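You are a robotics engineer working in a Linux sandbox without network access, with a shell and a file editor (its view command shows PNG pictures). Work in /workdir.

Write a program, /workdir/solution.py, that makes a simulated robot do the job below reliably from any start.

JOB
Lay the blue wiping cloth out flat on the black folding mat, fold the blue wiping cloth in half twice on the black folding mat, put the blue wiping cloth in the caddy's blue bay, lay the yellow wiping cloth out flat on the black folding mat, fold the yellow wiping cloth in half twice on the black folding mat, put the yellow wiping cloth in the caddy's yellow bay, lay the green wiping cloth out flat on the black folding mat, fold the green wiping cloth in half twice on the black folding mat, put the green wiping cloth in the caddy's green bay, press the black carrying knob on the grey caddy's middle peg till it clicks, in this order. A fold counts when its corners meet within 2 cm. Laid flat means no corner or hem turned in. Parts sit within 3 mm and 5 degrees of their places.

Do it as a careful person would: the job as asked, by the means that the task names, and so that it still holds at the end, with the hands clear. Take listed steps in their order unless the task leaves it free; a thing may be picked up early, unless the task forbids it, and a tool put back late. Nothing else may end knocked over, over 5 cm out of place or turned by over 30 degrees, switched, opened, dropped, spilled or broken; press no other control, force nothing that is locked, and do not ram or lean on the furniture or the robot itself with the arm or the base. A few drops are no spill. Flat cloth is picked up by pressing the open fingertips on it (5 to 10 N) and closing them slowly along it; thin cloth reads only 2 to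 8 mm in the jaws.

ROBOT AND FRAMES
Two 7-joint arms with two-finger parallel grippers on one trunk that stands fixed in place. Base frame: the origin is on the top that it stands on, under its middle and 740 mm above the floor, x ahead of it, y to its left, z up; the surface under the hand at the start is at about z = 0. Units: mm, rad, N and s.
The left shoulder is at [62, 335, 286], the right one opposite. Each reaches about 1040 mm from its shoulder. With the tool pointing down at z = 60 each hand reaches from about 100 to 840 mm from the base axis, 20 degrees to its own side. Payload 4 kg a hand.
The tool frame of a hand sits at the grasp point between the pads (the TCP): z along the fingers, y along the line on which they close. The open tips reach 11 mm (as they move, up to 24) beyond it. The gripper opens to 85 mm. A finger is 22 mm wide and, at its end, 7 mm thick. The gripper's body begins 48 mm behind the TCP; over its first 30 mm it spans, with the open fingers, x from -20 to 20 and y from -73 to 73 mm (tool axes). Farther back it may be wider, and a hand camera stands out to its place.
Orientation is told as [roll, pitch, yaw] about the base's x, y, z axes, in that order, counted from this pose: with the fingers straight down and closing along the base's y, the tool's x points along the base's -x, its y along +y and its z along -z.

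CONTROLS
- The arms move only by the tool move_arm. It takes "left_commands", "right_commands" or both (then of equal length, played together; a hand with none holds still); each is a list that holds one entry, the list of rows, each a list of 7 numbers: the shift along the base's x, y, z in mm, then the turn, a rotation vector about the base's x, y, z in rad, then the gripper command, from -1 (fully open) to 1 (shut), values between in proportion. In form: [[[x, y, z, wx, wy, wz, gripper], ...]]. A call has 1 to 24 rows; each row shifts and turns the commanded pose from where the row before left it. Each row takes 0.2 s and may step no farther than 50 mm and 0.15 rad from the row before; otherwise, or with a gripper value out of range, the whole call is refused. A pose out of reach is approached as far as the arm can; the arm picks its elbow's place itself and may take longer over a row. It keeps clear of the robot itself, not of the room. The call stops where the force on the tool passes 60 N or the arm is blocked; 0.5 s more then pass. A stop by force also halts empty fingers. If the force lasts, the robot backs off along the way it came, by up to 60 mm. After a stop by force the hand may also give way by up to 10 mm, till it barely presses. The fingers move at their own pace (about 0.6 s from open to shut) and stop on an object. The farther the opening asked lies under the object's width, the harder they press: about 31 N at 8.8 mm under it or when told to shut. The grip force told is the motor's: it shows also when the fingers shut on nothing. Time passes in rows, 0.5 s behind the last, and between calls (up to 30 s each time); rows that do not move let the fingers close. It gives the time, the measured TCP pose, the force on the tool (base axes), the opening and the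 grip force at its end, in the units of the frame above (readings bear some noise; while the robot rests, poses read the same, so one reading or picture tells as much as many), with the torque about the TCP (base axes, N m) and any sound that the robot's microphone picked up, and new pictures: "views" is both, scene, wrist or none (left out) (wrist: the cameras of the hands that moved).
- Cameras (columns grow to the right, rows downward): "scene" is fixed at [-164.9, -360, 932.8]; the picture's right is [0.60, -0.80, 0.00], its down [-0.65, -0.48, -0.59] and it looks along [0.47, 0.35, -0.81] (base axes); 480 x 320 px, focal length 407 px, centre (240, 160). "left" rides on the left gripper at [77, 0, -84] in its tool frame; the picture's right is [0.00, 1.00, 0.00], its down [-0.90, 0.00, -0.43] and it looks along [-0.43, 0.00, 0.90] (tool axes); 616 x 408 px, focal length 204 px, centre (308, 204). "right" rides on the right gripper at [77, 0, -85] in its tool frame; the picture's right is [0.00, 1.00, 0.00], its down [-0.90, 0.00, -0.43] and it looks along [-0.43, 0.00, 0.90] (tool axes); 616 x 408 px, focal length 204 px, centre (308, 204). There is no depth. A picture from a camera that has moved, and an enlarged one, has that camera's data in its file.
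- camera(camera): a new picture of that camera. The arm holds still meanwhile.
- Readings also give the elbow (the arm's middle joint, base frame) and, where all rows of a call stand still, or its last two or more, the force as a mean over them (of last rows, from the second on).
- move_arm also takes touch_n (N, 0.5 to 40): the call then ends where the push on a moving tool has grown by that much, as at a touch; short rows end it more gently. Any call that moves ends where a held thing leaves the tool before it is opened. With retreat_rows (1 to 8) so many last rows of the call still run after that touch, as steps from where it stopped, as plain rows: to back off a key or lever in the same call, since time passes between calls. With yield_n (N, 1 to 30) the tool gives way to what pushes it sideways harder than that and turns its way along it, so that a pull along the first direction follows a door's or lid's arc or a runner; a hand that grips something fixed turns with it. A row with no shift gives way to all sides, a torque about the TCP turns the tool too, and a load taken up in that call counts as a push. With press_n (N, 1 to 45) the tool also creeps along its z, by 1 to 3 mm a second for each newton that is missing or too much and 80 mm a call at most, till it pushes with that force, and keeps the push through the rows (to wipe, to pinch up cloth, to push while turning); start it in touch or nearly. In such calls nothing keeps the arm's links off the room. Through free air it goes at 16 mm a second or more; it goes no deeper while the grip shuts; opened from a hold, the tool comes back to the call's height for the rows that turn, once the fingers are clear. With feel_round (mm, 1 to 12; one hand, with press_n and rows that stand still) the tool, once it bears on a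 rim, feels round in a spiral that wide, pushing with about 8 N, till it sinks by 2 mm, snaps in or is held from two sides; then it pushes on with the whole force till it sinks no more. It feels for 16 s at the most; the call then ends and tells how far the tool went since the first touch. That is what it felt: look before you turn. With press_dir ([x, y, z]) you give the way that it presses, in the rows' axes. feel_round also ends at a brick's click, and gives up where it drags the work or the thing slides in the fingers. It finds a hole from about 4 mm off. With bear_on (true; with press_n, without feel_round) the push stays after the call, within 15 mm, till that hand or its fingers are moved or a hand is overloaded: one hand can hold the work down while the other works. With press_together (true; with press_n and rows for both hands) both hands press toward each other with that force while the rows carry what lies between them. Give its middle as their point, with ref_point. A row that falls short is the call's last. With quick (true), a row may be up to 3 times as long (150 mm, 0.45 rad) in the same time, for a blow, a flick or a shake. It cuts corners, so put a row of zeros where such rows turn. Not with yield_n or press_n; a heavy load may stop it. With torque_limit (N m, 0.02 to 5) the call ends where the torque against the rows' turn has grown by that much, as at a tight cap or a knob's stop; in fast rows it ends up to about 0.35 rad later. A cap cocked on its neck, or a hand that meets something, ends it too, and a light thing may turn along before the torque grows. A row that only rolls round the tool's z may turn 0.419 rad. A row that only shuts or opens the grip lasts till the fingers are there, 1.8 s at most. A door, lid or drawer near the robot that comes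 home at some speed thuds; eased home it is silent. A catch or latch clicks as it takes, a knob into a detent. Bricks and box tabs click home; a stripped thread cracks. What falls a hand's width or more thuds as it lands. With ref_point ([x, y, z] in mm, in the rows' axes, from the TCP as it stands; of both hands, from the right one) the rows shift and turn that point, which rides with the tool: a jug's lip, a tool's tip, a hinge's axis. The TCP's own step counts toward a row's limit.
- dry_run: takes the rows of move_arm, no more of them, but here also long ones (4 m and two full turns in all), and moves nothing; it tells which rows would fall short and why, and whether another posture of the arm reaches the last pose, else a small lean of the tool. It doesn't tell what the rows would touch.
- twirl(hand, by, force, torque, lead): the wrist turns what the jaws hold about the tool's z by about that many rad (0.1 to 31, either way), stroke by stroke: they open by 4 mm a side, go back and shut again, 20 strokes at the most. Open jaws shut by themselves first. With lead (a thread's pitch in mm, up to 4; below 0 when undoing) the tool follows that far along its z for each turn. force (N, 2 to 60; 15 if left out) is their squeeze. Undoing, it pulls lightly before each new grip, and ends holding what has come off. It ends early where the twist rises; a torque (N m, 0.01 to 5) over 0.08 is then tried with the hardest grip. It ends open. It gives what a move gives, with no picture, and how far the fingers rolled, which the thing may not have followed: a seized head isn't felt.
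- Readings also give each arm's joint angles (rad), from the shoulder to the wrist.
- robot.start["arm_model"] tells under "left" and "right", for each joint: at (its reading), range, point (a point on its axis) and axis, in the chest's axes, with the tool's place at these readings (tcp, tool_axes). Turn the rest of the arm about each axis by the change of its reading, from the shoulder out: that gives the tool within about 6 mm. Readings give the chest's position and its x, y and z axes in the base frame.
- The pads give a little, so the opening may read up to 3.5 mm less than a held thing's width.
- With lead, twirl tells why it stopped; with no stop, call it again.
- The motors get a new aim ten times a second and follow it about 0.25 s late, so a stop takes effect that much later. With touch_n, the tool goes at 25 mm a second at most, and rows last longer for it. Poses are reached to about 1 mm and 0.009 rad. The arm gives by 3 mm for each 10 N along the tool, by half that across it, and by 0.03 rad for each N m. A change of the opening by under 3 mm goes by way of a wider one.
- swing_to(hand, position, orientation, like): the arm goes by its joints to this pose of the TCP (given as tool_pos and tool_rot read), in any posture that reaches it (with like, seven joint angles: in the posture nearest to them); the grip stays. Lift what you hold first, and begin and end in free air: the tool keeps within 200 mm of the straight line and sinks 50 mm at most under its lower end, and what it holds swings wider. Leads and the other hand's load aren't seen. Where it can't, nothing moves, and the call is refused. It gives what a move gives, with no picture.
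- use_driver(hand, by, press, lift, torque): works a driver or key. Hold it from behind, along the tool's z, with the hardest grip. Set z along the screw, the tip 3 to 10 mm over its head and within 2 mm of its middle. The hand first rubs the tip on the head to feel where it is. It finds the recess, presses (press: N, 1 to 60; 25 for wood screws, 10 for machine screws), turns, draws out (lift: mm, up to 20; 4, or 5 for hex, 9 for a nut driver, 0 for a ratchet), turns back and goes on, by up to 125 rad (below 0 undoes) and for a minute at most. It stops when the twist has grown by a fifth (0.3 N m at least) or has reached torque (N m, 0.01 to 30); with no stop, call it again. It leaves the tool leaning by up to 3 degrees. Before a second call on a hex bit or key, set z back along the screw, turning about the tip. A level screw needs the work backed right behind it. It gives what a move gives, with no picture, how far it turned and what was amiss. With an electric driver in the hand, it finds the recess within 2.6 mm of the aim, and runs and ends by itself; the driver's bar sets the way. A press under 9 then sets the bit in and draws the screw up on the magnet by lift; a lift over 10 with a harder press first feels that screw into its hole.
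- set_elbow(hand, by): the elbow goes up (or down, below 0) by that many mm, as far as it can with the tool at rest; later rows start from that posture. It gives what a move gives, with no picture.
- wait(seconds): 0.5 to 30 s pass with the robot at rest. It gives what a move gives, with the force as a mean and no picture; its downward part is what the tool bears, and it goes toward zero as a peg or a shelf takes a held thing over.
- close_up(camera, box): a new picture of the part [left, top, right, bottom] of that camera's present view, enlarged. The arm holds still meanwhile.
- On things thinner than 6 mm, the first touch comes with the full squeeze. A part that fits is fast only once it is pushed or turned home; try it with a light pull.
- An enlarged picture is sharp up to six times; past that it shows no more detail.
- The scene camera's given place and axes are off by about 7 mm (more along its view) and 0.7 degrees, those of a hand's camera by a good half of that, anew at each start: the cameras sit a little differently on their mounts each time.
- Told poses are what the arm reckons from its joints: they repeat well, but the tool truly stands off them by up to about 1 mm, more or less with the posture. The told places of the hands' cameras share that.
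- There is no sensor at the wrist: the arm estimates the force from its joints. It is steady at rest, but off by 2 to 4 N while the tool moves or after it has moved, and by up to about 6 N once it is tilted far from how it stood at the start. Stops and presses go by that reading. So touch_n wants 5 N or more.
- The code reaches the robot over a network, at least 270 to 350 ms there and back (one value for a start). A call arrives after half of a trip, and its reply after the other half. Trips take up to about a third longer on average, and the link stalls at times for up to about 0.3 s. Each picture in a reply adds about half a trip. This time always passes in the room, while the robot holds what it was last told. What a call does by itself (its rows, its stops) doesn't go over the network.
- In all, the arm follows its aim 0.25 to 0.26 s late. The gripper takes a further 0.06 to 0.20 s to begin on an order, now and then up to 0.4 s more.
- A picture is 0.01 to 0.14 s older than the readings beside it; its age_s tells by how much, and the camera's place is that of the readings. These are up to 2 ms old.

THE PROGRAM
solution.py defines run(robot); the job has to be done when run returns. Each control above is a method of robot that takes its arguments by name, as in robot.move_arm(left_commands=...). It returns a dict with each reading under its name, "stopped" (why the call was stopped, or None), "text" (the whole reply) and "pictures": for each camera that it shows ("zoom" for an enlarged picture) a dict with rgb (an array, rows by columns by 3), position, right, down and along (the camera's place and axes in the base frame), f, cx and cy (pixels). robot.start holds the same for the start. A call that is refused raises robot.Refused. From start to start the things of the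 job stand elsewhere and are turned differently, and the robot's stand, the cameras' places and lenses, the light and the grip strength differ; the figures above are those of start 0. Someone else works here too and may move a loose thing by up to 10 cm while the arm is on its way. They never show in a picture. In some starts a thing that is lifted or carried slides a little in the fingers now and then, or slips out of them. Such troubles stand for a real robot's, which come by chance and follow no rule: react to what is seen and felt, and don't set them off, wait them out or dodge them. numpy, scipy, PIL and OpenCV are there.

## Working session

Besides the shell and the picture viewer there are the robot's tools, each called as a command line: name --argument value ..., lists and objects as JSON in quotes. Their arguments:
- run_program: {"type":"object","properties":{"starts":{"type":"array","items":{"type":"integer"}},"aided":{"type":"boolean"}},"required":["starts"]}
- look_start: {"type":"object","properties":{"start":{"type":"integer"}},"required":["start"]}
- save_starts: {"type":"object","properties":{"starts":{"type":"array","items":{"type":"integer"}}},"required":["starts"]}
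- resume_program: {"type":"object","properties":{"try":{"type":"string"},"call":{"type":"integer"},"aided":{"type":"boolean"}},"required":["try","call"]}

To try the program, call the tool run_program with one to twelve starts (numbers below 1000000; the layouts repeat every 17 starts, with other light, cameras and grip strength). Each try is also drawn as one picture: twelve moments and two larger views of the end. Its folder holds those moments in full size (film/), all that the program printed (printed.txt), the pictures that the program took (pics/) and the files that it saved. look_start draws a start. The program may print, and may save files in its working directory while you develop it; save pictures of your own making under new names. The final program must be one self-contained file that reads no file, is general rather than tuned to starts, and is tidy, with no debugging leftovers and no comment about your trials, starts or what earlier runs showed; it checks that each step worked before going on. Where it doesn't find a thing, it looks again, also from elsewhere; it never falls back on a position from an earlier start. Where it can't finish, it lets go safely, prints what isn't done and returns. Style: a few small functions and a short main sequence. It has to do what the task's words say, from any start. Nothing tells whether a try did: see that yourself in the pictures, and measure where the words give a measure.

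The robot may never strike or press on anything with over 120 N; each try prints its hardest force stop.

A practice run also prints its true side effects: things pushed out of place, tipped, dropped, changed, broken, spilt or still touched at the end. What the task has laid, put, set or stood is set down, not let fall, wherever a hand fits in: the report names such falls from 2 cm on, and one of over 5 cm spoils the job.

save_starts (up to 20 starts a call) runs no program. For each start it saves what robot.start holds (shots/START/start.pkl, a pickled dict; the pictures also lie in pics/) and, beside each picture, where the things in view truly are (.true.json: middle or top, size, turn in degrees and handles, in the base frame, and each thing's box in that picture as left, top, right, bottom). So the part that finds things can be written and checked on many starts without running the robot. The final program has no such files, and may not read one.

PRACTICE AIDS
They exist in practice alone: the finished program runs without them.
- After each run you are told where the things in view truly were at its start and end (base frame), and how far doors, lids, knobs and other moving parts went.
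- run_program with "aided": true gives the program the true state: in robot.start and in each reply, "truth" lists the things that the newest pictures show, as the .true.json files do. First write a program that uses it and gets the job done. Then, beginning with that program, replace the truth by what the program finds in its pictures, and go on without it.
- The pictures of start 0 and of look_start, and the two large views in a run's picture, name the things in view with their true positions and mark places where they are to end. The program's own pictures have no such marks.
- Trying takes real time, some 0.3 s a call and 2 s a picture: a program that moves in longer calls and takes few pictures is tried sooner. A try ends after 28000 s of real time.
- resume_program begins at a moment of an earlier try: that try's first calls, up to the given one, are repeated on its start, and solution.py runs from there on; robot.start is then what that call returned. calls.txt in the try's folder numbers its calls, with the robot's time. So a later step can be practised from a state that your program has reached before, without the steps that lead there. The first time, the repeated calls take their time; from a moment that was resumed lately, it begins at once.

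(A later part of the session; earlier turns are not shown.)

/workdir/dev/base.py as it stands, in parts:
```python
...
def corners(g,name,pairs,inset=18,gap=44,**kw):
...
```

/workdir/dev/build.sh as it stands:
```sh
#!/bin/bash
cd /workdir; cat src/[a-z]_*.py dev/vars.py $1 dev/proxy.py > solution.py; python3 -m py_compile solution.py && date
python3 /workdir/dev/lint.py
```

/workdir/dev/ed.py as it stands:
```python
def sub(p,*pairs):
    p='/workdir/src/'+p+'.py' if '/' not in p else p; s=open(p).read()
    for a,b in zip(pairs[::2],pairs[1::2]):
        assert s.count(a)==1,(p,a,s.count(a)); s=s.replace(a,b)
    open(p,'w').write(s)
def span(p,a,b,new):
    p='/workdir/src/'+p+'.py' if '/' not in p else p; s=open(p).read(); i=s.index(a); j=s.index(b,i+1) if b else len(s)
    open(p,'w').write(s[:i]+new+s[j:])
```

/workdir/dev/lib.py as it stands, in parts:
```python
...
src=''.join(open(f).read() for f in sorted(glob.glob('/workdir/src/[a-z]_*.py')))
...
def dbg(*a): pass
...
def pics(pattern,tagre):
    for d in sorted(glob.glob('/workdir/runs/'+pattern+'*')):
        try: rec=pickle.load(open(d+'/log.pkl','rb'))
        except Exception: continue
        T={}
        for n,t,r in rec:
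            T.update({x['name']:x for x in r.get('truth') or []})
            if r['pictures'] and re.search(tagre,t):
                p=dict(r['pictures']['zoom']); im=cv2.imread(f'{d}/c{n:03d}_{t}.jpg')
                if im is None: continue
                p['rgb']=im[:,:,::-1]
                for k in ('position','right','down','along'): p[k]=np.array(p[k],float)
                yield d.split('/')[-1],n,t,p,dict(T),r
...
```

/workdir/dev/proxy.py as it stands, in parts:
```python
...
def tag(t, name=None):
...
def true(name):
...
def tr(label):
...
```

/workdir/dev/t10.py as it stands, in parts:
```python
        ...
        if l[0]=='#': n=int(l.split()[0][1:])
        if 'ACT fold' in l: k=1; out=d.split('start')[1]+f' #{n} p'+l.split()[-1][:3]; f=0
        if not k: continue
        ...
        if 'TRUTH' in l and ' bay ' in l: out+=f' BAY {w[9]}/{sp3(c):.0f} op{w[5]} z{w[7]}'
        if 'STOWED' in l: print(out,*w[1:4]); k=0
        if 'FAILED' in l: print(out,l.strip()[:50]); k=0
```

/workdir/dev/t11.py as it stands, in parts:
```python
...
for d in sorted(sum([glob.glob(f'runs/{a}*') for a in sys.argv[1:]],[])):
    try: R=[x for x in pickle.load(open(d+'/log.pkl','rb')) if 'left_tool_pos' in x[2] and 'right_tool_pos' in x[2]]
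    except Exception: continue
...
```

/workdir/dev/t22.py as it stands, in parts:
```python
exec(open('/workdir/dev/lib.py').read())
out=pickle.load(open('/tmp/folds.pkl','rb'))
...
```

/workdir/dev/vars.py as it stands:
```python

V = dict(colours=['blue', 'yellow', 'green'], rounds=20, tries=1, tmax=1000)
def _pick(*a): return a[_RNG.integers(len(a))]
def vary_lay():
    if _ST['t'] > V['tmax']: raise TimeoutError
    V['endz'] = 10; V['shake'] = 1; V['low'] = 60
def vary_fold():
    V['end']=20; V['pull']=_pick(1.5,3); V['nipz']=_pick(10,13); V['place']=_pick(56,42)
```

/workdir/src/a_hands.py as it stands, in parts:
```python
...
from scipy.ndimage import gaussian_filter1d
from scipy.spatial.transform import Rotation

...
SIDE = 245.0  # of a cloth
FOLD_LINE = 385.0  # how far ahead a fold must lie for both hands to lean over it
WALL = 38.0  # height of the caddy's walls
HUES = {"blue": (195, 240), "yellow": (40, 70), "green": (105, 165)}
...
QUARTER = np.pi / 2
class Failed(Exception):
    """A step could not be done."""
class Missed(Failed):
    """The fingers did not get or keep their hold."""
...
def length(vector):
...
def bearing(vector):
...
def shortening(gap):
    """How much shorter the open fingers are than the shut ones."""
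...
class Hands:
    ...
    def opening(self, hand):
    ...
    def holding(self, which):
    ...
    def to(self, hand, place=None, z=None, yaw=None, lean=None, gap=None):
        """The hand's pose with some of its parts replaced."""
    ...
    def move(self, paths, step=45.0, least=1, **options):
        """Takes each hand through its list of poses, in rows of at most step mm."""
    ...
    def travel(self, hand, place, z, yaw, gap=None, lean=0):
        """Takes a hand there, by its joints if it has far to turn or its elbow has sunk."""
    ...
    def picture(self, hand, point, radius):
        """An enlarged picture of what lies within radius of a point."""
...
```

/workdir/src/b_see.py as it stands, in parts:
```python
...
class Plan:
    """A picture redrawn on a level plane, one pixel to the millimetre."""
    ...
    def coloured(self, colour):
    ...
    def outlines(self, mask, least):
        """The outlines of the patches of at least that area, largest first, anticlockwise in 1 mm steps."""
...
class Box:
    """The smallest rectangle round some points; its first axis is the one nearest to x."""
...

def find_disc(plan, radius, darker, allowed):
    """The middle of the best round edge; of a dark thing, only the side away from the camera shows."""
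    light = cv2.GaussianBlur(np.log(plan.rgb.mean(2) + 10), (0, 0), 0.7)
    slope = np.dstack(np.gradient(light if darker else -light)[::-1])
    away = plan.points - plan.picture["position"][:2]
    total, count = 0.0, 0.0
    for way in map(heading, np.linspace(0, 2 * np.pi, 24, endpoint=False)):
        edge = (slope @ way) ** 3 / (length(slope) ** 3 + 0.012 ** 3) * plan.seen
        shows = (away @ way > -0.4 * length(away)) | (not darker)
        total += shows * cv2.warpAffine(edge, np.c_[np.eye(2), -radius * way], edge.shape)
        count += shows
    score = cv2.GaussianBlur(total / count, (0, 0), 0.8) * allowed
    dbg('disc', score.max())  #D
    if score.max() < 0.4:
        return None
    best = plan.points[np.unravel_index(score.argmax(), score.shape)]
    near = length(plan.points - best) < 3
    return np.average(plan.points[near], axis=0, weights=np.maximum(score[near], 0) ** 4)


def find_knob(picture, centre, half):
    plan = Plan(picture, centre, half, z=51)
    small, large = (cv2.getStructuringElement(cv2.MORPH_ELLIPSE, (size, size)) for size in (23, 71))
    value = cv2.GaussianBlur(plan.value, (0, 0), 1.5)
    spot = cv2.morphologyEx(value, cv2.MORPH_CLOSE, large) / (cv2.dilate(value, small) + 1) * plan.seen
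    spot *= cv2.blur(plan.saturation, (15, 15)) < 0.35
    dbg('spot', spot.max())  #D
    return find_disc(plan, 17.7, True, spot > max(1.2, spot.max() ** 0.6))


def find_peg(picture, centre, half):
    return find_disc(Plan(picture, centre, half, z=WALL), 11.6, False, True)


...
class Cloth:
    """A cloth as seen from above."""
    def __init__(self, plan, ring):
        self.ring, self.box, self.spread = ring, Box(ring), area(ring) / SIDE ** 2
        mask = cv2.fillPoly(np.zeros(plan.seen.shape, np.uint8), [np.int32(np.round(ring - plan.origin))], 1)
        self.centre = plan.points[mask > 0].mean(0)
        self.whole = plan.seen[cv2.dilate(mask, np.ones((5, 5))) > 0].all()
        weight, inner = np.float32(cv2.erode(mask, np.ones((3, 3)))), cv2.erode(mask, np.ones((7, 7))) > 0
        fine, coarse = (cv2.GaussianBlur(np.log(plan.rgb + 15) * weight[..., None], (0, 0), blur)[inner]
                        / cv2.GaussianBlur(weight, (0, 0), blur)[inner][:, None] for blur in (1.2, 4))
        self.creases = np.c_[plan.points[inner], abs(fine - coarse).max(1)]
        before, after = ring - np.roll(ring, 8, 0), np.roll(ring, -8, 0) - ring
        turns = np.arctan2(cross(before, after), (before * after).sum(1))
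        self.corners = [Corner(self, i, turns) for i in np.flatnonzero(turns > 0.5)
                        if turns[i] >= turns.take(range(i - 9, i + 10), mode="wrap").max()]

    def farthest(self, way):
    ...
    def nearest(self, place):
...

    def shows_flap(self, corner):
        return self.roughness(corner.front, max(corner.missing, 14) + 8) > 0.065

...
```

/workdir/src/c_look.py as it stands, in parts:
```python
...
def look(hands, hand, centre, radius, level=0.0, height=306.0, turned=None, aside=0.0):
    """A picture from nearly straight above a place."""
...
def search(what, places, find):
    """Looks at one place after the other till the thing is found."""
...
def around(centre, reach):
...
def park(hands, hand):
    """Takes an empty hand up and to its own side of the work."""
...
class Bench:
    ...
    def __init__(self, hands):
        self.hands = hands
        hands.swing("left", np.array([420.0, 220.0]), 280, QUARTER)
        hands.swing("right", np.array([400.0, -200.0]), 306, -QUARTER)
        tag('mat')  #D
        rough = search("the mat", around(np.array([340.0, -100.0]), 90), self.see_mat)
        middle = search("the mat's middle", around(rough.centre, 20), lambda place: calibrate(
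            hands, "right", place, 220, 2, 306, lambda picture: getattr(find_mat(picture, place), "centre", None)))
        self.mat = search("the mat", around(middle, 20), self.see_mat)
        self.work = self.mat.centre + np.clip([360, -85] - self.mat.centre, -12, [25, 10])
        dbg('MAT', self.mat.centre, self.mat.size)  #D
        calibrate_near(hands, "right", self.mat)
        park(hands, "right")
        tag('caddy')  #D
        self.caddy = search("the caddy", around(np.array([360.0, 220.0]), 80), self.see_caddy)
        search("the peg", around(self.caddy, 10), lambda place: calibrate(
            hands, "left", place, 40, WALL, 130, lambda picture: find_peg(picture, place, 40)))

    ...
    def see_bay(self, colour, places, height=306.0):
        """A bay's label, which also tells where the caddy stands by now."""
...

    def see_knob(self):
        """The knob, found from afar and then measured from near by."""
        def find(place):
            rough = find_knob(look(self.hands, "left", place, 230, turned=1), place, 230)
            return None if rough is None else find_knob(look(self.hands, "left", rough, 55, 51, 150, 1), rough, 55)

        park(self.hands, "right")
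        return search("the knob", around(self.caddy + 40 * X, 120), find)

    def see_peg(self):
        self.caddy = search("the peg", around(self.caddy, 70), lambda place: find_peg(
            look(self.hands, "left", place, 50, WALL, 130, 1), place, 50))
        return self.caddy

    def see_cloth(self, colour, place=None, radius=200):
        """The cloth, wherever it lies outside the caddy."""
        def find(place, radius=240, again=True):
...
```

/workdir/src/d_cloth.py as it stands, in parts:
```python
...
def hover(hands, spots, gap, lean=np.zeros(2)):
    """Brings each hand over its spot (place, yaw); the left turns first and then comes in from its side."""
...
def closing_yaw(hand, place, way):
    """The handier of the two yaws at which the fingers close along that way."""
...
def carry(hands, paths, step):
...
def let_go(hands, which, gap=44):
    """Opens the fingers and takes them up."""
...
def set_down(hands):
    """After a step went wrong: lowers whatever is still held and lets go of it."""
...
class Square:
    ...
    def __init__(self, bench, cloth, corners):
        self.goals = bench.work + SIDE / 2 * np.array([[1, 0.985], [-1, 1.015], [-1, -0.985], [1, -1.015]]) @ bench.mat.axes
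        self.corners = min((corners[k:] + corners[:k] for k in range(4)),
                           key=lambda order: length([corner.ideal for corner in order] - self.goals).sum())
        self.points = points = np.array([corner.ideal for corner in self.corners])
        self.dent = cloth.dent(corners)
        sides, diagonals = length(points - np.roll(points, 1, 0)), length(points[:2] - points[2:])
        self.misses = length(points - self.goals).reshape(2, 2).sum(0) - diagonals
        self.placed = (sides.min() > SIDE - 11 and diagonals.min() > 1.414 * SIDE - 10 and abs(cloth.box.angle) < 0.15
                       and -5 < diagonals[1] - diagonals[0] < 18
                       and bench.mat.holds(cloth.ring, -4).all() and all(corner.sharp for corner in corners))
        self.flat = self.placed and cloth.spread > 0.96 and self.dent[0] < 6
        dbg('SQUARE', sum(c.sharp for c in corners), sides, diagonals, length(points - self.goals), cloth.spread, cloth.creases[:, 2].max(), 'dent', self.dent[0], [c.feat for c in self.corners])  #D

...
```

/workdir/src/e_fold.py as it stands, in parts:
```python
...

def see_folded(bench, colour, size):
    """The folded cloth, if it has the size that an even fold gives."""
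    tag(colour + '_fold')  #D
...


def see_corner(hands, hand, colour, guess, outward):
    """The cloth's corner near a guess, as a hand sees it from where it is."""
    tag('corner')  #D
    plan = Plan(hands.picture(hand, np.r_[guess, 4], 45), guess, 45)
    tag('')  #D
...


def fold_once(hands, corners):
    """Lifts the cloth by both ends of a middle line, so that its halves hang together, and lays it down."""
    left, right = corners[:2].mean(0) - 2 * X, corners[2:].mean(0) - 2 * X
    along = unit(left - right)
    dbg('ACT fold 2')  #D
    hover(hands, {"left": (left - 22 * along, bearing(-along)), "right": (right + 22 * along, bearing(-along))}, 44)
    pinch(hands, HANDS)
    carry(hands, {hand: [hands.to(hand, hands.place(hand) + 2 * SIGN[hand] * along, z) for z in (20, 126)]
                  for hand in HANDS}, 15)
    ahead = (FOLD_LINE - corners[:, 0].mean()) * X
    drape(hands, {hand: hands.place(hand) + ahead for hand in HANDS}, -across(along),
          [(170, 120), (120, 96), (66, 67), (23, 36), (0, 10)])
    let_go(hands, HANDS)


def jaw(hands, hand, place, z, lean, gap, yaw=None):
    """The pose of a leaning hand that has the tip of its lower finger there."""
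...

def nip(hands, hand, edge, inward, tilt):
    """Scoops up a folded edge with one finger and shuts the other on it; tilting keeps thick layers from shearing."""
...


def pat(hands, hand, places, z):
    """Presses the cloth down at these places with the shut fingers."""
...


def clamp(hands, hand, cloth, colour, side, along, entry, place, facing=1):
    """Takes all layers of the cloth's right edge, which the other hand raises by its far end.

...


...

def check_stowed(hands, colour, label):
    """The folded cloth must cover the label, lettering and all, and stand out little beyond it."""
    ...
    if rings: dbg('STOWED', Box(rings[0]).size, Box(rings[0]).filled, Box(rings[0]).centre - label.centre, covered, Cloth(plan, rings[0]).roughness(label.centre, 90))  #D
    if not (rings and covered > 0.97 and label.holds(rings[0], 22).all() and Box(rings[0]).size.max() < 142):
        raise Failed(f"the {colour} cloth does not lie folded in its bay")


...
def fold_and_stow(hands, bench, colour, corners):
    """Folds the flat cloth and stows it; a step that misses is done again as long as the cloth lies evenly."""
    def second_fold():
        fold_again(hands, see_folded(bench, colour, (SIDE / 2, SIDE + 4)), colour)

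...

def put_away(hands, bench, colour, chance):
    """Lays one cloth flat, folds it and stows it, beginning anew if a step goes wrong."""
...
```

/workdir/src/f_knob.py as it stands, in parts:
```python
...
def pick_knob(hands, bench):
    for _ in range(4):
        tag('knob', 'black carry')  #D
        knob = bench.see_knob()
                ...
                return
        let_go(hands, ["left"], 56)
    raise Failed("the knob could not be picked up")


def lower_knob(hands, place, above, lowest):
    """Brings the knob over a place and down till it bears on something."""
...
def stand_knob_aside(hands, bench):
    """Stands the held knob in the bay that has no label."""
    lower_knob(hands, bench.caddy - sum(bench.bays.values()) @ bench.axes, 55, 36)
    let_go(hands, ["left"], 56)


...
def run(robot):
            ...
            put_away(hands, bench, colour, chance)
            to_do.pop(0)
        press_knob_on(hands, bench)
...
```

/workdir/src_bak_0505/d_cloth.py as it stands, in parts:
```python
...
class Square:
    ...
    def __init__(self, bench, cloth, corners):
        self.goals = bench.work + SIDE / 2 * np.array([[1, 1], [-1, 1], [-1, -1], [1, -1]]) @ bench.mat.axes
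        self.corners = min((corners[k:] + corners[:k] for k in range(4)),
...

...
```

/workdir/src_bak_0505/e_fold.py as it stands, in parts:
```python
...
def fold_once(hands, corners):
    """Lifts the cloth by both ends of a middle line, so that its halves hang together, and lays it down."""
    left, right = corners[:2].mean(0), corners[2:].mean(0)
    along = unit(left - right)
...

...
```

View /workdir/v/a.png

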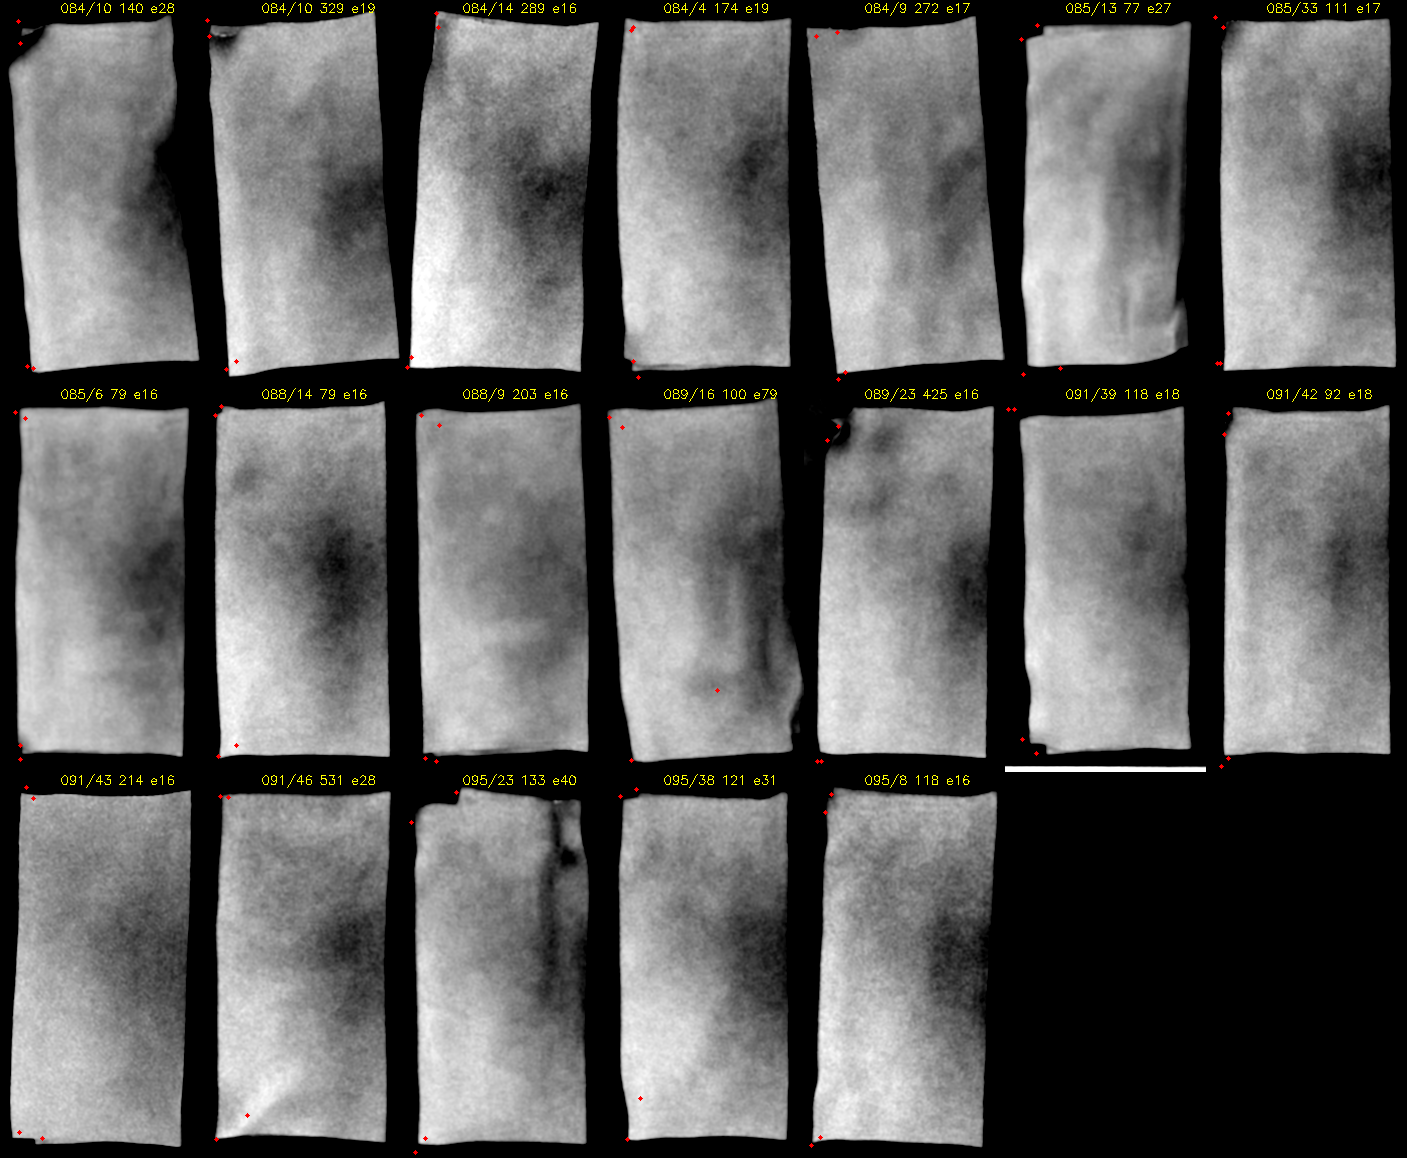

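```bash
cd /workdir && cat > dev/t26.py <<'E'
exec(open('/workdir/dev/lib.py').read())
import inspect
s=src[src.index('def find_disc'):src.index('def find_peg')].replace("    dbg('disc', score.max())  #D","    return score").replace("return find_disc(plan, 17.7, True, spot > max(1.2, spot.max() ** 0.6))","return plan,spot,find_disc(plan,17.7,True,True)")
exec(s)
R=[]
for pat in ('084','091'):
  for run,n,t,p,T,r in pics(pat,'^(bay|knob|caddy)$'):
    k=next((v for kk,v in T.items() if kk.startswith('black carry')),None)
    if k is None or r['left_tool_pos'][2]<165: continue
    c=np.array(k['centre'][:2]); near=r['left_tool_pos'][2]<200
    ray=p['along']+p['right']*(p['rgb'].shape[1]/2-p['cx'])/p['f']+p['down']*(p['rgb'].shape[0]/2-p['cy'])/p['f']
    mid=(p['position']+ray*(51-p['position'][2])/ray[2])[:2] if near else np.array([r['left_tool_pos'][0],r['left_tool_pos'][1]-8])
    plan,spot,score=find_knob(p,mid,55 if near else 230)
    d=length(plan.points-c); on=d<8
    i=(score*on).argmax(); j=(score*(d>25)*(spot>1.2)).argmax()
    R.append([near,on.any(),score.flat[i],spot.flat[i],score.flat[j],spot.flat[j]])
    if (on.any() and (score.flat[i]<.75 or spot.flat[i]<1.45)) or score.flat[j]>.6: print(run,n,t,c,np.round(R[-1],2).tolist())
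R=np.array(R)
for nr in (0,1): print(np.percentile(R[(R[:,0]==nr)&(R[:,1]>0),2:4],[0,5,50],axis=0).round(2).tolist(),np.percentile(R[R[:,0]==nr,4],[50,90,100]).round(2))
E
python3 dev/t26.py 2>&1 | tail -40
```

```text
Traceback (most recent call last):
  File "/workdir/dev/t26.py", line 9, in <module>
    if k is None or r['left_tool_pos'][2]<165: continue
                    ~^^^^^^^^^^^^^^^^^
KeyError: 'left_tool_pos'
```

```bash
cd /workdir && python3 - <<'E'
exec(open('dev/ed.py').read())
sub('dev/t26.py',"r['left_tool_pos'][2]<165","p['position'][2]<250","r['left_tool_pos'][2]<200","p['position'][2]<300","np.array([r['left_tool_pos'][0],r['left_tool_pos'][1]-8])","p['position'][:2]+(0,69)")
E
python3 dev/t26.py 2>&1 | tail -40
```

```text
091_start43 139 bay [424. 351.] [0.0, 1.0, nan, 0.0, nan, 0.0]
091_start43 143 bay [424. 351.] [0.0, 1.0, nan, 1.02, nan, 1.02]
091_start43 237 bay [424. 351.] [0.0, 1.0, nan, 0.0, nan, 0.0]
091_start43 241 bay [424. 351.] [0.0, 1.0, nan, 1.02, nan, 1.02]
091_start43 352 bay [424. 351.] [0.0, 1.0, nan, 0.0, nan, 0.0]
091_start43 356 bay [424. 351.] [0.0, 1.0, nan, 1.02, nan, 1.02]
091_start43 380 knob [424. 351.] [0.0, 1.0, nan, 0.0, nan, 0.0]
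091_start44 18 caddy [480. 354.] [0.0, 1.0, nan, 1.01, nan, 1.01]
091_start44 133 bay [480. 354.] [0.0, 1.0, nan, 0.0, nan, 0.0]
091_start44 137 bay [480. 354.] [0.0, 1.0, nan, 1.01, nan, 1.01]
091_start44 241 bay [480. 354.] [0.0, 1.0, nan, 0.0, nan, 0.0]
091_start44 245 bay [480. 354.] [0.0, 1.0, nan, 0.99, nan, 0.99]
091_start44 370 bay [480. 354.] [0.0, 1.0, nan, 0.0, nan, 0.0]
091_start44 374 bay [480. 354.] [0.0, 1.0, nan, 0.99, nan, 0.99]
091_start46 18 caddy [417. 306.] [0.0, 1.0, nan, 1.02, nan, 1.02]
091_start46 118 bay [417. 306.] [0.0, 1.0, nan, 0.0, nan, 0.0]
091_start46 122 bay [417. 306.] [0.0, 1.0, nan, 1.0, nan, 1.0]
091_start46 224 bay [417. 306.] [0.0, 1.0, nan, 0.0, nan, 0.0]
091_start46 228 bay [417. 306.] [0.0, 1.0, nan, 0.99, nan, 0.99]
091_start46 353 bay [417. 306.] [0.0, 1.0, nan, 0.0, nan, 0.0]
091_start46 357 bay [417. 306.] [0.0, 1.0, nan, 1.0, nan, 1.0]
091_start46 554 bay [417. 306.] [0.0, 1.0, nan, 0.0, nan, 0.0]
091_start46 558 bay [417. 306.] [0.0, 1.0, nan, 0.98, nan, 0.98]
091_start48 18 caddy [490. 304.] [0.0, 1.0, nan, 0.0, nan, 0.0]
091_start48 170 bay [490. 304.] [0.0, 1.0, nan, 0.0, nan, 0.0]
091_start48 174 bay [490. 304.] [0.0, 1.0, nan, 1.04, nan, 1.04]
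091_start48 288 bay [490. 304.] [0.0, 1.0, nan, 0.0, nan, 0.0]
091_start48 292 bay [490. 304.] [0.0, 1.0, nan, 1.02, nan, 1.02]
091_start48 424 bay [490. 304.] [0.0, 1.0, nan, 0.0, nan, 0.0]
091_start48 428 bay [490. 304.] [0.0, 1.0, nan, 0.99, nan, 0.99]
091_start49 18 caddy [409. 321.] [0.0, 1.0, nan, 1.0, nan, 1.0]
091_start49 124 bay [409. 321.] [0.0, 1.0, nan, 0.0, nan, 0.0]
091_start49 128 bay [409. 321.] [0.0, 1.0, nan, 1.01, nan, 1.01]
091_start49 234 bay [409. 321.] [0.0, 1.0, nan, 0.0, nan, 0.0]
091_start49 238 bay [409. 321.] [0.0, 1.0, nan, 1.01, nan, 1.01]
091_start49 430 bay [409. 321.] [0.0, 1.0, nan, 0.0, nan, 0.0]
091_start49 434 bay [409. 321.] [0.0, 1.0, nan, 0.98, nan, 0.98]
091_start49 459 knob [409. 321.] [0.0, 1.0, nan, 0.0, nan, 0.0]
[[nan, 0.0], [nan, 0.0], [nan, 0.98]] [nan nan nan]
[[0.51, 1.1], [0.51, 1.11], [0.53, 1.12]] [0.   0.43 0.44]
```

```bash
cd /workdir && python3 - <<'E'
exec(open('dev/ed.py').read())
sub('b_see',"away @ way > -0.4 * length(away)","away @ way >= -0.4 * length(away)")
E
python3 dev/t26.py 2>&1 | tail -42
```

```text
091_start42 457 bay [510. 385.] [0.0, 1.0, 0.89, 2.15, 0.68, 1.24]
091_start43 18 caddy [424. 351.] [0.0, 1.0, 0.96, 1.76, 0.65, 1.45]
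091_start43 139 bay [424. 351.] [0.0, 1.0, 0.94, 1.8, 0.68, 1.9]
091_start43 143 bay [424. 351.] [0.0, 1.0, 0.94, 1.76, 0.68, 1.34]
091_start43 237 bay [424. 351.] [0.0, 1.0, 0.94, 1.81, 0.67, 1.64]
091_start43 241 bay [424. 351.] [0.0, 1.0, 0.96, 1.76, 0.69, 1.33]
091_start43 352 bay [424. 351.] [0.0, 1.0, 0.93, 1.84, 0.65, 1.41]
091_start43 356 bay [424. 351.] [0.0, 1.0, 0.94, 1.77, 0.63, 1.39]
091_start43 380 knob [424. 351.] [0.0, 1.0, 0.93, 1.81, 0.67, 1.34]
091_start44 18 caddy [480. 354.] [0.0, 1.0, 0.78, 1.74, 0.65, 1.44]
091_start44 133 bay [480. 354.] [0.0, 1.0, 0.9, 1.88, 0.66, 1.75]
091_start44 137 bay [480. 354.] [0.0, 1.0, 0.82, 1.71, 0.62, 1.66]
091_start44 241 bay [480. 354.] [0.0, 1.0, 0.94, 1.78, 0.64, 1.5]
091_start44 245 bay [480. 354.] [0.0, 1.0, 0.79, 1.67, 0.65, 1.41]
091_start44 370 bay [480. 354.] [0.0, 1.0, 0.92, 1.91, 0.66, 1.48]
091_start44 374 bay [480. 354.] [0.0, 1.0, 0.79, 1.71, 0.68, 1.71]
091_start46 18 caddy [417. 306.] [0.0, 1.0, 0.96, 2.0, 0.65, 1.5]
091_start46 118 bay [417. 306.] [0.0, 1.0, 0.96, 1.88, 0.65, 1.88]
091_start46 122 bay [417. 306.] [0.0, 1.0, 0.96, 1.89, 0.65, 1.57]
091_start46 224 bay [417. 306.] [0.0, 1.0, 0.96, 1.86, 0.67, 1.86]
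091_start46 228 bay [417. 306.] [0.0, 1.0, 0.96, 1.93, 0.66, 1.64]
091_start46 353 bay [417. 306.] [0.0, 1.0, 0.95, 1.88, 0.65, 1.34]
091_start46 357 bay [417. 306.] [0.0, 1.0, 0.97, 1.9, 0.64, 1.6]
091_start46 554 bay [417. 306.] [0.0, 1.0, 0.93, 1.91, 0.65, 1.31]
091_start46 558 bay [417. 306.] [0.0, 1.0, 0.95, 1.88, 0.7, 1.65]
091_start48 18 caddy [490. 304.] [0.0, 1.0, 0.94, 2.45, 0.67, 1.75]
091_start48 170 bay [490. 304.] [0.0, 1.0, 0.97, 2.68, 0.68, 1.73]
091_start48 174 bay [490. 304.] [0.0, 1.0, 0.97, 3.03, 0.63, 1.63]
091_start48 288 bay [490. 304.] [0.0, 1.0, 0.96, 2.69, 0.68, 1.8]
091_start48 292 bay [490. 304.] [0.0, 1.0, 0.97, 2.76, 0.64, 1.53]
091_start48 424 bay [490. 304.] [0.0, 1.0, 0.97, 2.6, 0.68, 1.92]
091_start48 428 bay [490. 304.] [0.0, 1.0, 0.96, 2.82, 0.66, 1.29]
091_start49 18 caddy [409. 321.] [0.0, 1.0, 0.98, 2.13, 0.7, 1.74]
091_start49 124 bay [409. 321.] [0.0, 1.0, 0.98, 1.79, 0.67, 1.3]
091_start49 128 bay [409. 321.] [0.0, 1.0, 0.97, 2.09, 0.68, 1.63]
091_start49 234 bay [409. 321.] [0.0, 1.0, 0.98, 1.8, 0.67, 1.76]
091_start49 238 bay [409. 321.] [0.0, 1.0, 0.98, 2.05, 0.68, 1.44]
091_start49 430 bay [409. 321.] [0.0, 1.0, 0.98, 1.78, 0.67, 1.3]
091_start49 434 bay [409. 321.] [0.0, 1.0, 0.97, 2.05, 0.66, 1.44]
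091_start49 459 knob [409. 321.] [0.0, 1.0, 0.98, 1.84, 0.67, 2.05]
[[0.48, 1.39], [0.63, 1.54], [0.93, 1.88]] [0.66 0.69 0.71]
[[0.51, 1.1], [0.51, 1.11], [0.53, 1.12]] [0.   0.43 0.44]
```

```bash
cd /workdir && cp -r src src_bak_0550 && python3 - <<'E'
exec(open('dev/ed.py').read())
sub('a_hands','''WALL = 38.0''','''PACK_PLACE, PACK_ANGLE = np.array([315.0, -70.0]), 0.5  # where both hands can lean over a twice folded cloth
WALL = 38.0''')
sub('d_cloth',"[[1, 0.985], [-1, 1.015], [-1, -0.985], [1, -1.015]]","[[1, 1], [-1, 1], [-1, -1], [1, -1]]",
 "-5 < diagonals[1] - diagonals[0] < 18","np.ptp(diagonals) < 16")
sub('b_see','''        self.creases = np.c_[plan.points[inner], abs(fine - coarse).max(1)]
''','''        self.creases = np.c_[plan.points[inner], abs(fine - coarse).max(1)]
        self.slopes = np.dstack(np.gradient(cv2.GaussianBlur(np.log(plan.value + 15), (0, 0), 0.8))[::-1])[inner]
''','''    def shows_flap(''','''    def stagger(self):
        """How far the top layer ends short of the near right corner, as the shade on the layers under it shows."""
        local, depths = self.ring @ self.box.axes.T, [0, 0]
        for k in (0, 1):
            beside = local[:, 1 - k] < local[:, 1 - k].min() + 30
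            depth = self.creases[:, :2] @ self.box.axes[k] - local[beside, k].min()
            run = self.creases[:, :2] @ self.box.axes[1 - k] - local[:, 1 - k].min() - 15
            rise = np.clip(self.slopes @ self.box.axes[k], -0.03, 0.03) * (0 < run) * (run < 45)
            for start, slant in itertools.product(range(28), np.linspace(-0.2, 0.2, 17)):
                if rise @ np.maximum(1 - abs(depth - start - slant * run), 0) > 0.009 * 45:
                    depths[k] = start
        dbg('STAGGER', depths)  #D
        return length(depths)

    def shows_flap(''','def find_knob(picture, centre, half):','def find_knob(picture, centre, half, taken=()):',
'''    dbg('spot', spot.max())''','''    for middle in taken:
        spot *= abs(plan.points - middle).max(2) > 85
    dbg('spot', spot.max())''')
sub('c_look','self.hands = hands\n','self.hands, self.knob, self.stowed = hands, None, []\n')
span('c_look','    def see_knob','    def see_peg','''    def see_knob(self):
        """The knob, measured from near by; it is looked for from afar unless it still stands where it was."""
        def measure(rough):
            return None if rough is None else find_knob(look(self.hands, "left", rough, 55, 51, 150, 1), rough, 55)

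        def find(place):
            taken = [self.caddy + self.bays[colour] @ self.axes for colour in self.stowed]
            return measure(find_knob(look(self.hands, "left", place, 230, turned=1), place, 230, taken))

        park(self.hands, "right")
        self.knob = measure(self.knob)
        if self.knob is None:
            self.knob = search("the knob", around(self.caddy + 40 * X, 120), find)
        return self.knob

''')
sub('f_knob','''        let_go(hands, ["left"], 56)
    raise''','''        let_go(hands, ["left"], 56)
        bench.knob = None
    raise''','''    lower_knob(hands, bench.caddy - sum(bench.bays.values()) @ bench.axes, 55, 36)
''','''    bench.knob = bench.caddy - sum(bench.bays.values()) @ bench.axes
    lower_knob(hands, bench.knob, 55, 36)
''','''            to_do.pop(0)''','''            bench.stowed.append(colour)
            to_do.pop(0)''')
E
cat > /tmp/a.py <<'E'
exec(open('/workdir/dev/lib.py').read())
import time
out=pickle.load(open('/tmp/folds.pkl','rb'))
def dbg(*a): global D; D=a[1]
R=[]
for o in out:
    if o['kind']=='pack' and o['ok']:
        plan=Plan(o['p'],o['centre'],160); cl=Cloth(plan,plan.outlines(plan.coloured(o['col'])&(plan.points[...,1]<80),5000)[0])
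        cl.box.axes=np.array([-cl.box.axes[1],cl.box.axes[0]]); t=time.time(); s=cl.stagger(); t=time.time()-t
        R.append((round(s),*D,round(o['e'])))
print(t,sorted(R)[::-1][:45])
E
python3 /tmp/a.py
```

```text
0.03833460807800293 [(30, 20, 22, 23), (28, 27, 7, 30), (27, 15, 22, 24), (26, 19, 18, 21), (26, 16, 21, 21), (23, 19, 13, 18), (23, 18, 15, 13), (23, 17, 16, 21), (22, 18, 12, 13), (22, 16, 15, 11), (21, 18, 10, 12), (21, 18, 10, 12), (21, 18, 10, 12), (21, 18, 10, 12), (21, 17, 13, 17), (21, 17, 13, 16), (21, 17, 12, 11), (21, 16, 14, 14), (21, 14, 15, 13), (20, 15, 13, 12), (20, 14, 14, 10), (19, 17, 9, 27), (19, 17, 8, 12), (19, 17, 8, 11), (19, 16, 11, 14), (19, 16, 11, 11), (19, 16, 10, 10), (19, 15, 12, 15), (19, 15, 12, 13), (19, 14, 13, 18), (19, 13, 14, 7), (19, 11, 16, 12), (18, 17, 7, 22), (18, 17, 6, 14), (18, 16, 9, 15), (18, 16, 9, 13), (18, 16, 8, 10), (18, 14, 12, 15), (18, 14, 12, 11), (18, 14, 12, 10), (18, 14, 11, 9), (18, 13, 13, 18), (18, 13, 12, 13), (18, 13, 12, 10), (17, 17, 4, 16)]
```

```bash
cd /workdir && python3 - <<'E'
exec(open('dev/ed.py').read())
span('b_see','    def stagger','    def shows_flap','''    def stagger(self):
        """How far the top layer ends short of the near right corner, as the shade on the layers under it shows."""
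        steps = []
        for inward, along in (self.box.axes, self.box.axes[::-1]):
            end = (self.ring @ along).min()
            depth = self.creases[:, :2] @ inward - (self.ring[self.ring @ along < end + 30] @ inward).min()
            run = self.creases[:, :2] @ along - end - 15
            rise = np.clip(self.slopes @ inward, -0.03, 0.03) * (0 < run) * (run < 45) / 45
            edges = [max(rise @ np.maximum(1 - abs(depth - start - slant * run), 0)
                         for slant in np.linspace(-0.2, 0.2, 17)) for start in range(30)]
            steps.append(max(find_peaks(edges, height=0.009, prominence=0.003)[0], default=0))
        dbg('STAGGER', steps)  #D
        return length(steps)

''')
sub('a_hands','from scipy.spatial','from scipy.signal import find_peaks\nfrom scipy.spatial')
E
sed -i 's/R.append((round(s),\*D/R.append((round(s),*map(int,D)/; s/\[:45\]/[:30]/' /tmp/a.py; python3 /tmp/a.py
```

```text
0.035964250564575195 [(22, 22, 4, 30), (21, 14, 16, 23), (16, 15, 5, 17), (16, 15, 4, 18), (15, 15, 3, 27), (14, 14, 3, 10), (14, 13, 4, 10), (14, 12, 8, 21), (13, 13, 3, 21), (13, 12, 4, 12), (13, 12, 4, 12), (13, 12, 4, 12), (13, 12, 4, 12), (13, 12, 4, 10), (13, 11, 7, 10), (13, 10, 9, 13), (13, 10, 8, 14), (13, 8, 10, 13), (12, 12, 3, 13), (12, 12, 3, 11), (12, 11, 5, 15), (12, 11, 4, 22), (12, 11, 4, 18), (12, 11, 4, 15), (12, 11, 4, 14), (12, 11, 4, 11), (12, 10, 6, 21), (11, 11, 3, 12), (11, 11, 3, 11), (11, 10, 4, 16)]
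```

```bash
cd /workdir && python3 - <<'E'
exec(open('dev/ed.py').read())
sub('b_see',', prominence=0.003','')
span('e_fold','def see_folded','def see_corner','''def see_folded(bench, colour, folds, place=None):
    """The cloth after one fold or two, if it has the shape that even folds give."""
    tag(colour + '_fold')  #D
    cloth = bench.see_cloth(colour, place, 160 if place is None else 110)
    box, size = cloth.box, (SIDE / 2, SIDE + 4 if folds == 1 else SIDE / 2)
    dbg('FOLDED', box.size, box.filled, box.angle, box.centre, cloth.spread * 100); tr('folded'); tag('')  #D
    if abs(box.size - 5 - size).max() > 9 or box.filled < 0.96 - 0.02 * folds or (folds > 1 and cloth.stagger() > 15):
        raise Failed(f"a fold of the {colour} cloth is uneven")
    return cloth


''')
sub('e_fold','corners[:2].mean(0) - 2 * X, corners[2:].mean(0) - 2 * X','corners[:2].mean(0), corners[2:].mean(0)',
 '[(170, 120), (120, 96), (66, 67), (23, 36), (0, 10)]','[(215, 120), (155, 101), (110, 87), (63, 65), (23, 36), (0, 10)]')
sub('a_hands','FOLD_LINE = 385.0','FOLD_LINE = 395.0')
span('e_fold','def nip(','def pat(','''def nip(hands, cloth, course):
    """Scoops up the cloth's far, folded edge by its right end with one finger and shuts the other on it.

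    The course lists how far in the lower fingertip is, its height, the gap and the lean."""
    side, along = cloth.box.axes
    edge = cloth.nearest(cloth.farthest(side - along) + 22 * along + 10 * side)
    hover(hands, {"left": (edge, closing_yaw("left", edge, side))}, course[0][2], -course[0][3] * side)
    hands.move({"left": [jaw(hands, "left", edge - inside * side, z, -lean * side, gap)
                         for inside, z, gap, lean in course + course[-1:]]}, least=3)
    dbg('GRIP', hands.opening("left")); tr('grip')  #D
    if not hands.holding(["left"]):
        raise Missed("the fingers did not get the fold")


''')
span('e_fold','def clamp(','def check_stowed','''def clamp(hands, cloth, colour, place, facing):
    """Takes all layers of the cloth's right edge in the right hand, while the left raises it by its far end.

    The lower finger goes in under it, and slides along till it is that far from the near end."""
    side, along = cloth.box.axes
    nipped, corner, lean = hands.place("left"), cloth.farthest(-side - along) + 8 * side, 0.75 * along
    carry(hands, {"left": [hands.to("left", nipped - 12 * side + 10 * along, 70, lean=-0.6 * side - 0.25 * along)]}, 15)
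    hands.travel("right", corner + 45 * facing * side - 30 * along, 70, bearing(facing * side), 60, lean)
    corner, yaw = see_corner(hands, colour, corner, -side - along), hands.aim["right"][3]
    entry, place = (corner + offset * side + 22 * along for offset in (place + 32, place))
    hands.move({"right": [jaw(hands, "right", entry - 40 * along, 11, lean, 60, yaw + 0.35)]}, step=20)
    hands.move({"right": [jaw(hands, "right", entry, 11, lean, 60), jaw(hands, "right", place, 11, lean, 60, yaw)]},
               step=8)
    hands.move({"right": [jaw(hands, "right", place, 11, lean, gap) for gap in (45, 30, 15, 0, 0)],
                "left": [hands.to("left", nipped + (8 - 0.3 * z) * side + 8 * along, z) for z in (55, 42, 30, 20, 15)]},
               least=2)
    let_go(hands, ["left"], 30)
    hands.move({"left": [hands.to("left", nipped + 80 * side + 80 * along, 160, lean=0)]})
    dbg('CLAMP', hands.opening("right"), hands.place("right")); tr('clamp')  #D
    if not hands.holding(["right"]):
        raise Missed("the fingers did not get round the layers")


def slide(hands, centre, angle):
    """Presses on the twice folded cloth, and slides and turns it to where both hands get at it."""
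    turn = PACK_ANGLE - angle
    hover(hands, {"right": (centre, -2.1 - turn / 2)}, 70)
    hands.move({"right": [hands.to("right", z=z - shortening(70)) for z in (28, 8)]}, step=35, least=2)
    hands.move({"right": [hands.to("right"), hands.to("right", PACK_PLACE, yaw=hands.aim["right"][3] + turn)]},
               step=8, least=4, press_n=6)
    hands.move({"right": [hands.to("right", z=110)]})


def fold_again(hands, bench, colour, misses):
    """Takes the strip's right end over onto its left end, corner on corner."""
    strip = see_folded(bench, colour, 1)
    (side, along), low, deep = strip.box.axes, max(3.3 - misses, 1.5), 5 * min(misses, 2)
    nip(hands, strip, [(-12, 25, 30, 0.3), (-12, low, 30, 0.3), (3 + deep, low, 30, 0.3), (3 + deep, low, 30, 0.3),
                       (9 + deep, 10, 26, 0.3), (12 + deep, 11, 22, 0.3), (14 + deep, 10, 0, 0.3)])
    clamp(hands, strip, colour, 24, 1)
    hands.travel("left", np.array([560.0, 280.0]), 200, QUARTER)
    carry(hands, {"right": [hands.to("right", hands.place("right") + ahead * along, z, lean=lean * along) for ahead, z, lean
                            in ((20, 55, 0.75), (72, 85, 0.5), (122, 80, 0.2), (168, 58, -0.2))]}, 15)
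    above, corner = hands.to("right", gap=20), see_corner(hands, colour, strip.farthest(along - side), along - side)
    end = corner + 33 * side - 18 * along
    carry(hands, {"right": [hands.to("right", end - back * along, z, lean=lean * along)
                            for back, z, lean in ((30, 55, -0.2), (0, 14, -0.5))]}, 15)
    dbg('END', end); tr('end')  #D
    hands.move({"right": [hands.to("right", end + ahead * along, z, gap=20)
                          for ahead, z in ((0, 14), (25, 25), (40, 90))] + [above]}, least=3)
    overshoot = see_corner(hands, colour, corner, along - side) - corner
    dbg('OVER', overshoot); tr('end')  #D
    if max(overshoot @ along, -overshoot @ side) > 14:
        raise Failed(f"the second fold of the {colour} cloth went too far")
    pat(hands, "right", [end + 12 * along + aside * side for aside in (0, -22)], 7)
    slide(hands, corner + 62 * (side - along), strip.box.angle - QUARTER)


def stow(hands, bench, colour, misses):
    """Takes the folded cloth by all its layers and draws it over a wall into its bay, which keeps them taut."""
    label = clear_bay(hands, bench, colour)
    pack = see_folded(bench, colour, 2, PACK_PLACE)
    if length(pack.box.centre - PACK_PLACE) > 18 or abs(pack.box.angle - PACK_ANGLE) > 0.18:
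        slide(hands, pack.box.centre, (pack.box.angle + 0.3) % QUARTER - 0.3)
        pack = see_folded(bench, colour, 2, PACK_PLACE)
    along, (sideways, way) = pack.box.axes[1], label.axes
    dbg('ACT stow')  #D
    hands.travel("right", np.array([420.0, -400.0]), 170, PACK_ANGLE - np.pi)
    nip(hands, pack, pack_nip())
    clamp(hands, pack, colour, 32, -1)
    hands.travel("left", np.array([470.0, 280.0]), 400, QUARTER)
    carry(hands, {"right": [hands.to("right", hands.place("right") + ahead * along, z, lean=lean * along)
                            for ahead, z, lean in ((25, 60, 0.75), (60, 120, 0.6), (80, 190, 0.45))]}, 15)

    def over_bay(course, gap):
        return {"right": [hands.to("right", label.centre - 17 * sideways + ahead * way, z, label.angle - np.pi,
                                   lean * way, gap) for ahead, z, lean in course]}

    carry(hands, over_bay([(50, 190, 0.45), (48, 130, 0.45)], 0), 20)
    tr('up')  #D
    carry(hands, over_bay([(42, 100, 0.5), (18, 84, 0.6), (-10, 58, 0.65), (-30, 32, 0.6), (-39, 12, 0.45)], 0), 12)
    hands.move(over_bay([(-39, 13, 0.45), (-50, 22, 0.2), (-56, 45, 0), (-56, 110, 0)], 20), least=3)
    tr('laid')  #D
    pat(hands, "right", [label.centre - 50 * way + aside * sideways for aside in (-22, -46)], 9)
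    park(hands, "right")
    check_stowed(hands, colour, label)


''')
sub('e_fold','def see_corner(hands, hand, colour,','def see_corner(hands, colour,','as a hand sees it','as the right hand sees it','hands.picture(hand, np.r_[guess, 4], 45)','hands.picture("right", np.r_[guess, 4], 45)',
"Box(rings[0]).size.max() < 142):","Box(rings[0]).size.max() < 142\n            and Cloth(plan, rings[0]).stagger() < 18):")
span('e_fold','    def second_fold','def put_away','''    fold_once(hands, corners)
    for step in (fold_again, stow):
        for misses in range(6):
            try:
                step(hands, bench, colour, misses)
                break
            except Missed as trouble:
                dbg('FAILED', trouble)  #D
                set_down(hands)
        else:
            raise Failed(f"the fingers kept missing the {colour} cloth")


''')
E
cat >> dev/vars.py <<'E'
def pack_nip():
    k=V['nip']=_pick('A','B','C','D'); dbg('NIP',k)
    low,gap,lean=dict(A=(2,56,.3),B=(2.2,72,.19),C=(1,72,.19),D=(2,84,.14))[k]
    return [(-14,25,gap,lean),(-14,low,gap,lean),(7,low,gap,lean),(7,low,gap,lean),(13,11,44,.65),(17,11,28,1),(28,11,28,1),(28,11,0,1)]
E
cat > dev/p.py <<'E'
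V['tmax']=420; V['colours']=['blue']; V['tries']=2
def press_knob_on(h,b): raise TimeoutError
def take_from_caddy(*a): pass
_stow=stow
def clear_bay(hands,bench,colour):
    bay=_pick('blue','yellow','yellow','green'); dbg('RES bay',bay); park(hands,'right'); return bench.see_bay(bay, around(bench.caddy - 20 * Y, 70))
def stow(hands,bench,colour,misses):
    def cs(): return np.array(true('blue')['own_corners'],float)
    def sp(): return int(np.linalg.norm(cs()[:,None]-cs(),axis=2).max())
    for trial in range(0 if misses else 4):
        if _ST['t']>450: break
        tag('p'); pack=bench.see_cloth('blue',PACK_PLACE,110); tag('')
        if length(pack.box.centre-PACK_PLACE)>18 or abs(pack.box.angle-.5)>.2:
            slide(hands, pack.box.centre, (pack.box.angle + 0.3) % QUARTER - 0.3); pack=bench.see_cloth('blue',PACK_PLACE,110)
        s0=sp(); c0=np.array(true('blue')['centre'])
        try: nip(hands,pack,pack_nip())
        except Missed: pass
        dbg('RES',V['nip'],hands.opening('left'),s0,sp(),np.array(true('blue')['centre'])[:2]-c0[:2]); let_go(hands,['left'],30)
    _stow(hands,bench,colour,misses)
E
python3 - <<'E'
exec(open('/workdir/dev/ed.py').read())
sub('/workdir/dev/t10.py',"        if 'STOWED' in l: print(out,*w[1:4]); k=0\n        if 'FAILED' in l: print(out,l.strip()[:50]); k=0","""        if w[0] in('NIP','STAGGER','OVER'): out+=' '+w[0][:2].lower()+(w[1] if w[0]=='NIP' else str([round(v) for v in eval(w[1])]).replace(' ',''))
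        if 'RES bay' in l: out+=' '+w[2]
        if 'STOWED' in l: out+=f' {w[1]} {w[2]} '+str([round(v) for v in eval(w[3])]).replace(' ',''); k=2
        if 'FAILED' in l: out+=' !'+l.strip()[-22:]
        if (k==2 and l[0]=='#') or '_see' in l: print(out); k=0
    if k: print(out)""","+f' #{n} p'+l.split()[-1][:3]","+f' #{n}'")
E
dev/build.sh dev/p.py
```

```text
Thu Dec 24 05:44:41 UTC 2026
```

```bash
cd /workdir && python3 - <<'E'
exec(open('dev/ed.py').read())
sub('e_fold','''        raise Missed("the fingers did not get the fold")''','''        let_go(hands, ["left"], 16)
        raise Missed("the fingers did not get the fold")''')
sub('dev/p.py',"""        try: nip(hands,pack,pack_nip())
        except Missed: pass
        dbg('RES',V['nip'],hands.opening('left'),s0,sp(),np.array(true('blue')['centre'])[:2]-c0[:2]); let_go(hands,['left'],30)""",
"""        try:
            nip(hands,pack,pack_nip()); g=hands.opening('left')
            hands.move({'left':[hands.to('left',hands.place('left')+a*pack.box.axes[0],z,gap=16) for a,z in ((0,13),(30,16),(40,90))]},least=3)
        except Missed: g=0
        dbg('RES',V['nip'],g,s0,c0[:2],pack.box.angle)""")
E
dev/build.sh dev/p.py
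```

```text
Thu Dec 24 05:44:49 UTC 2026
```

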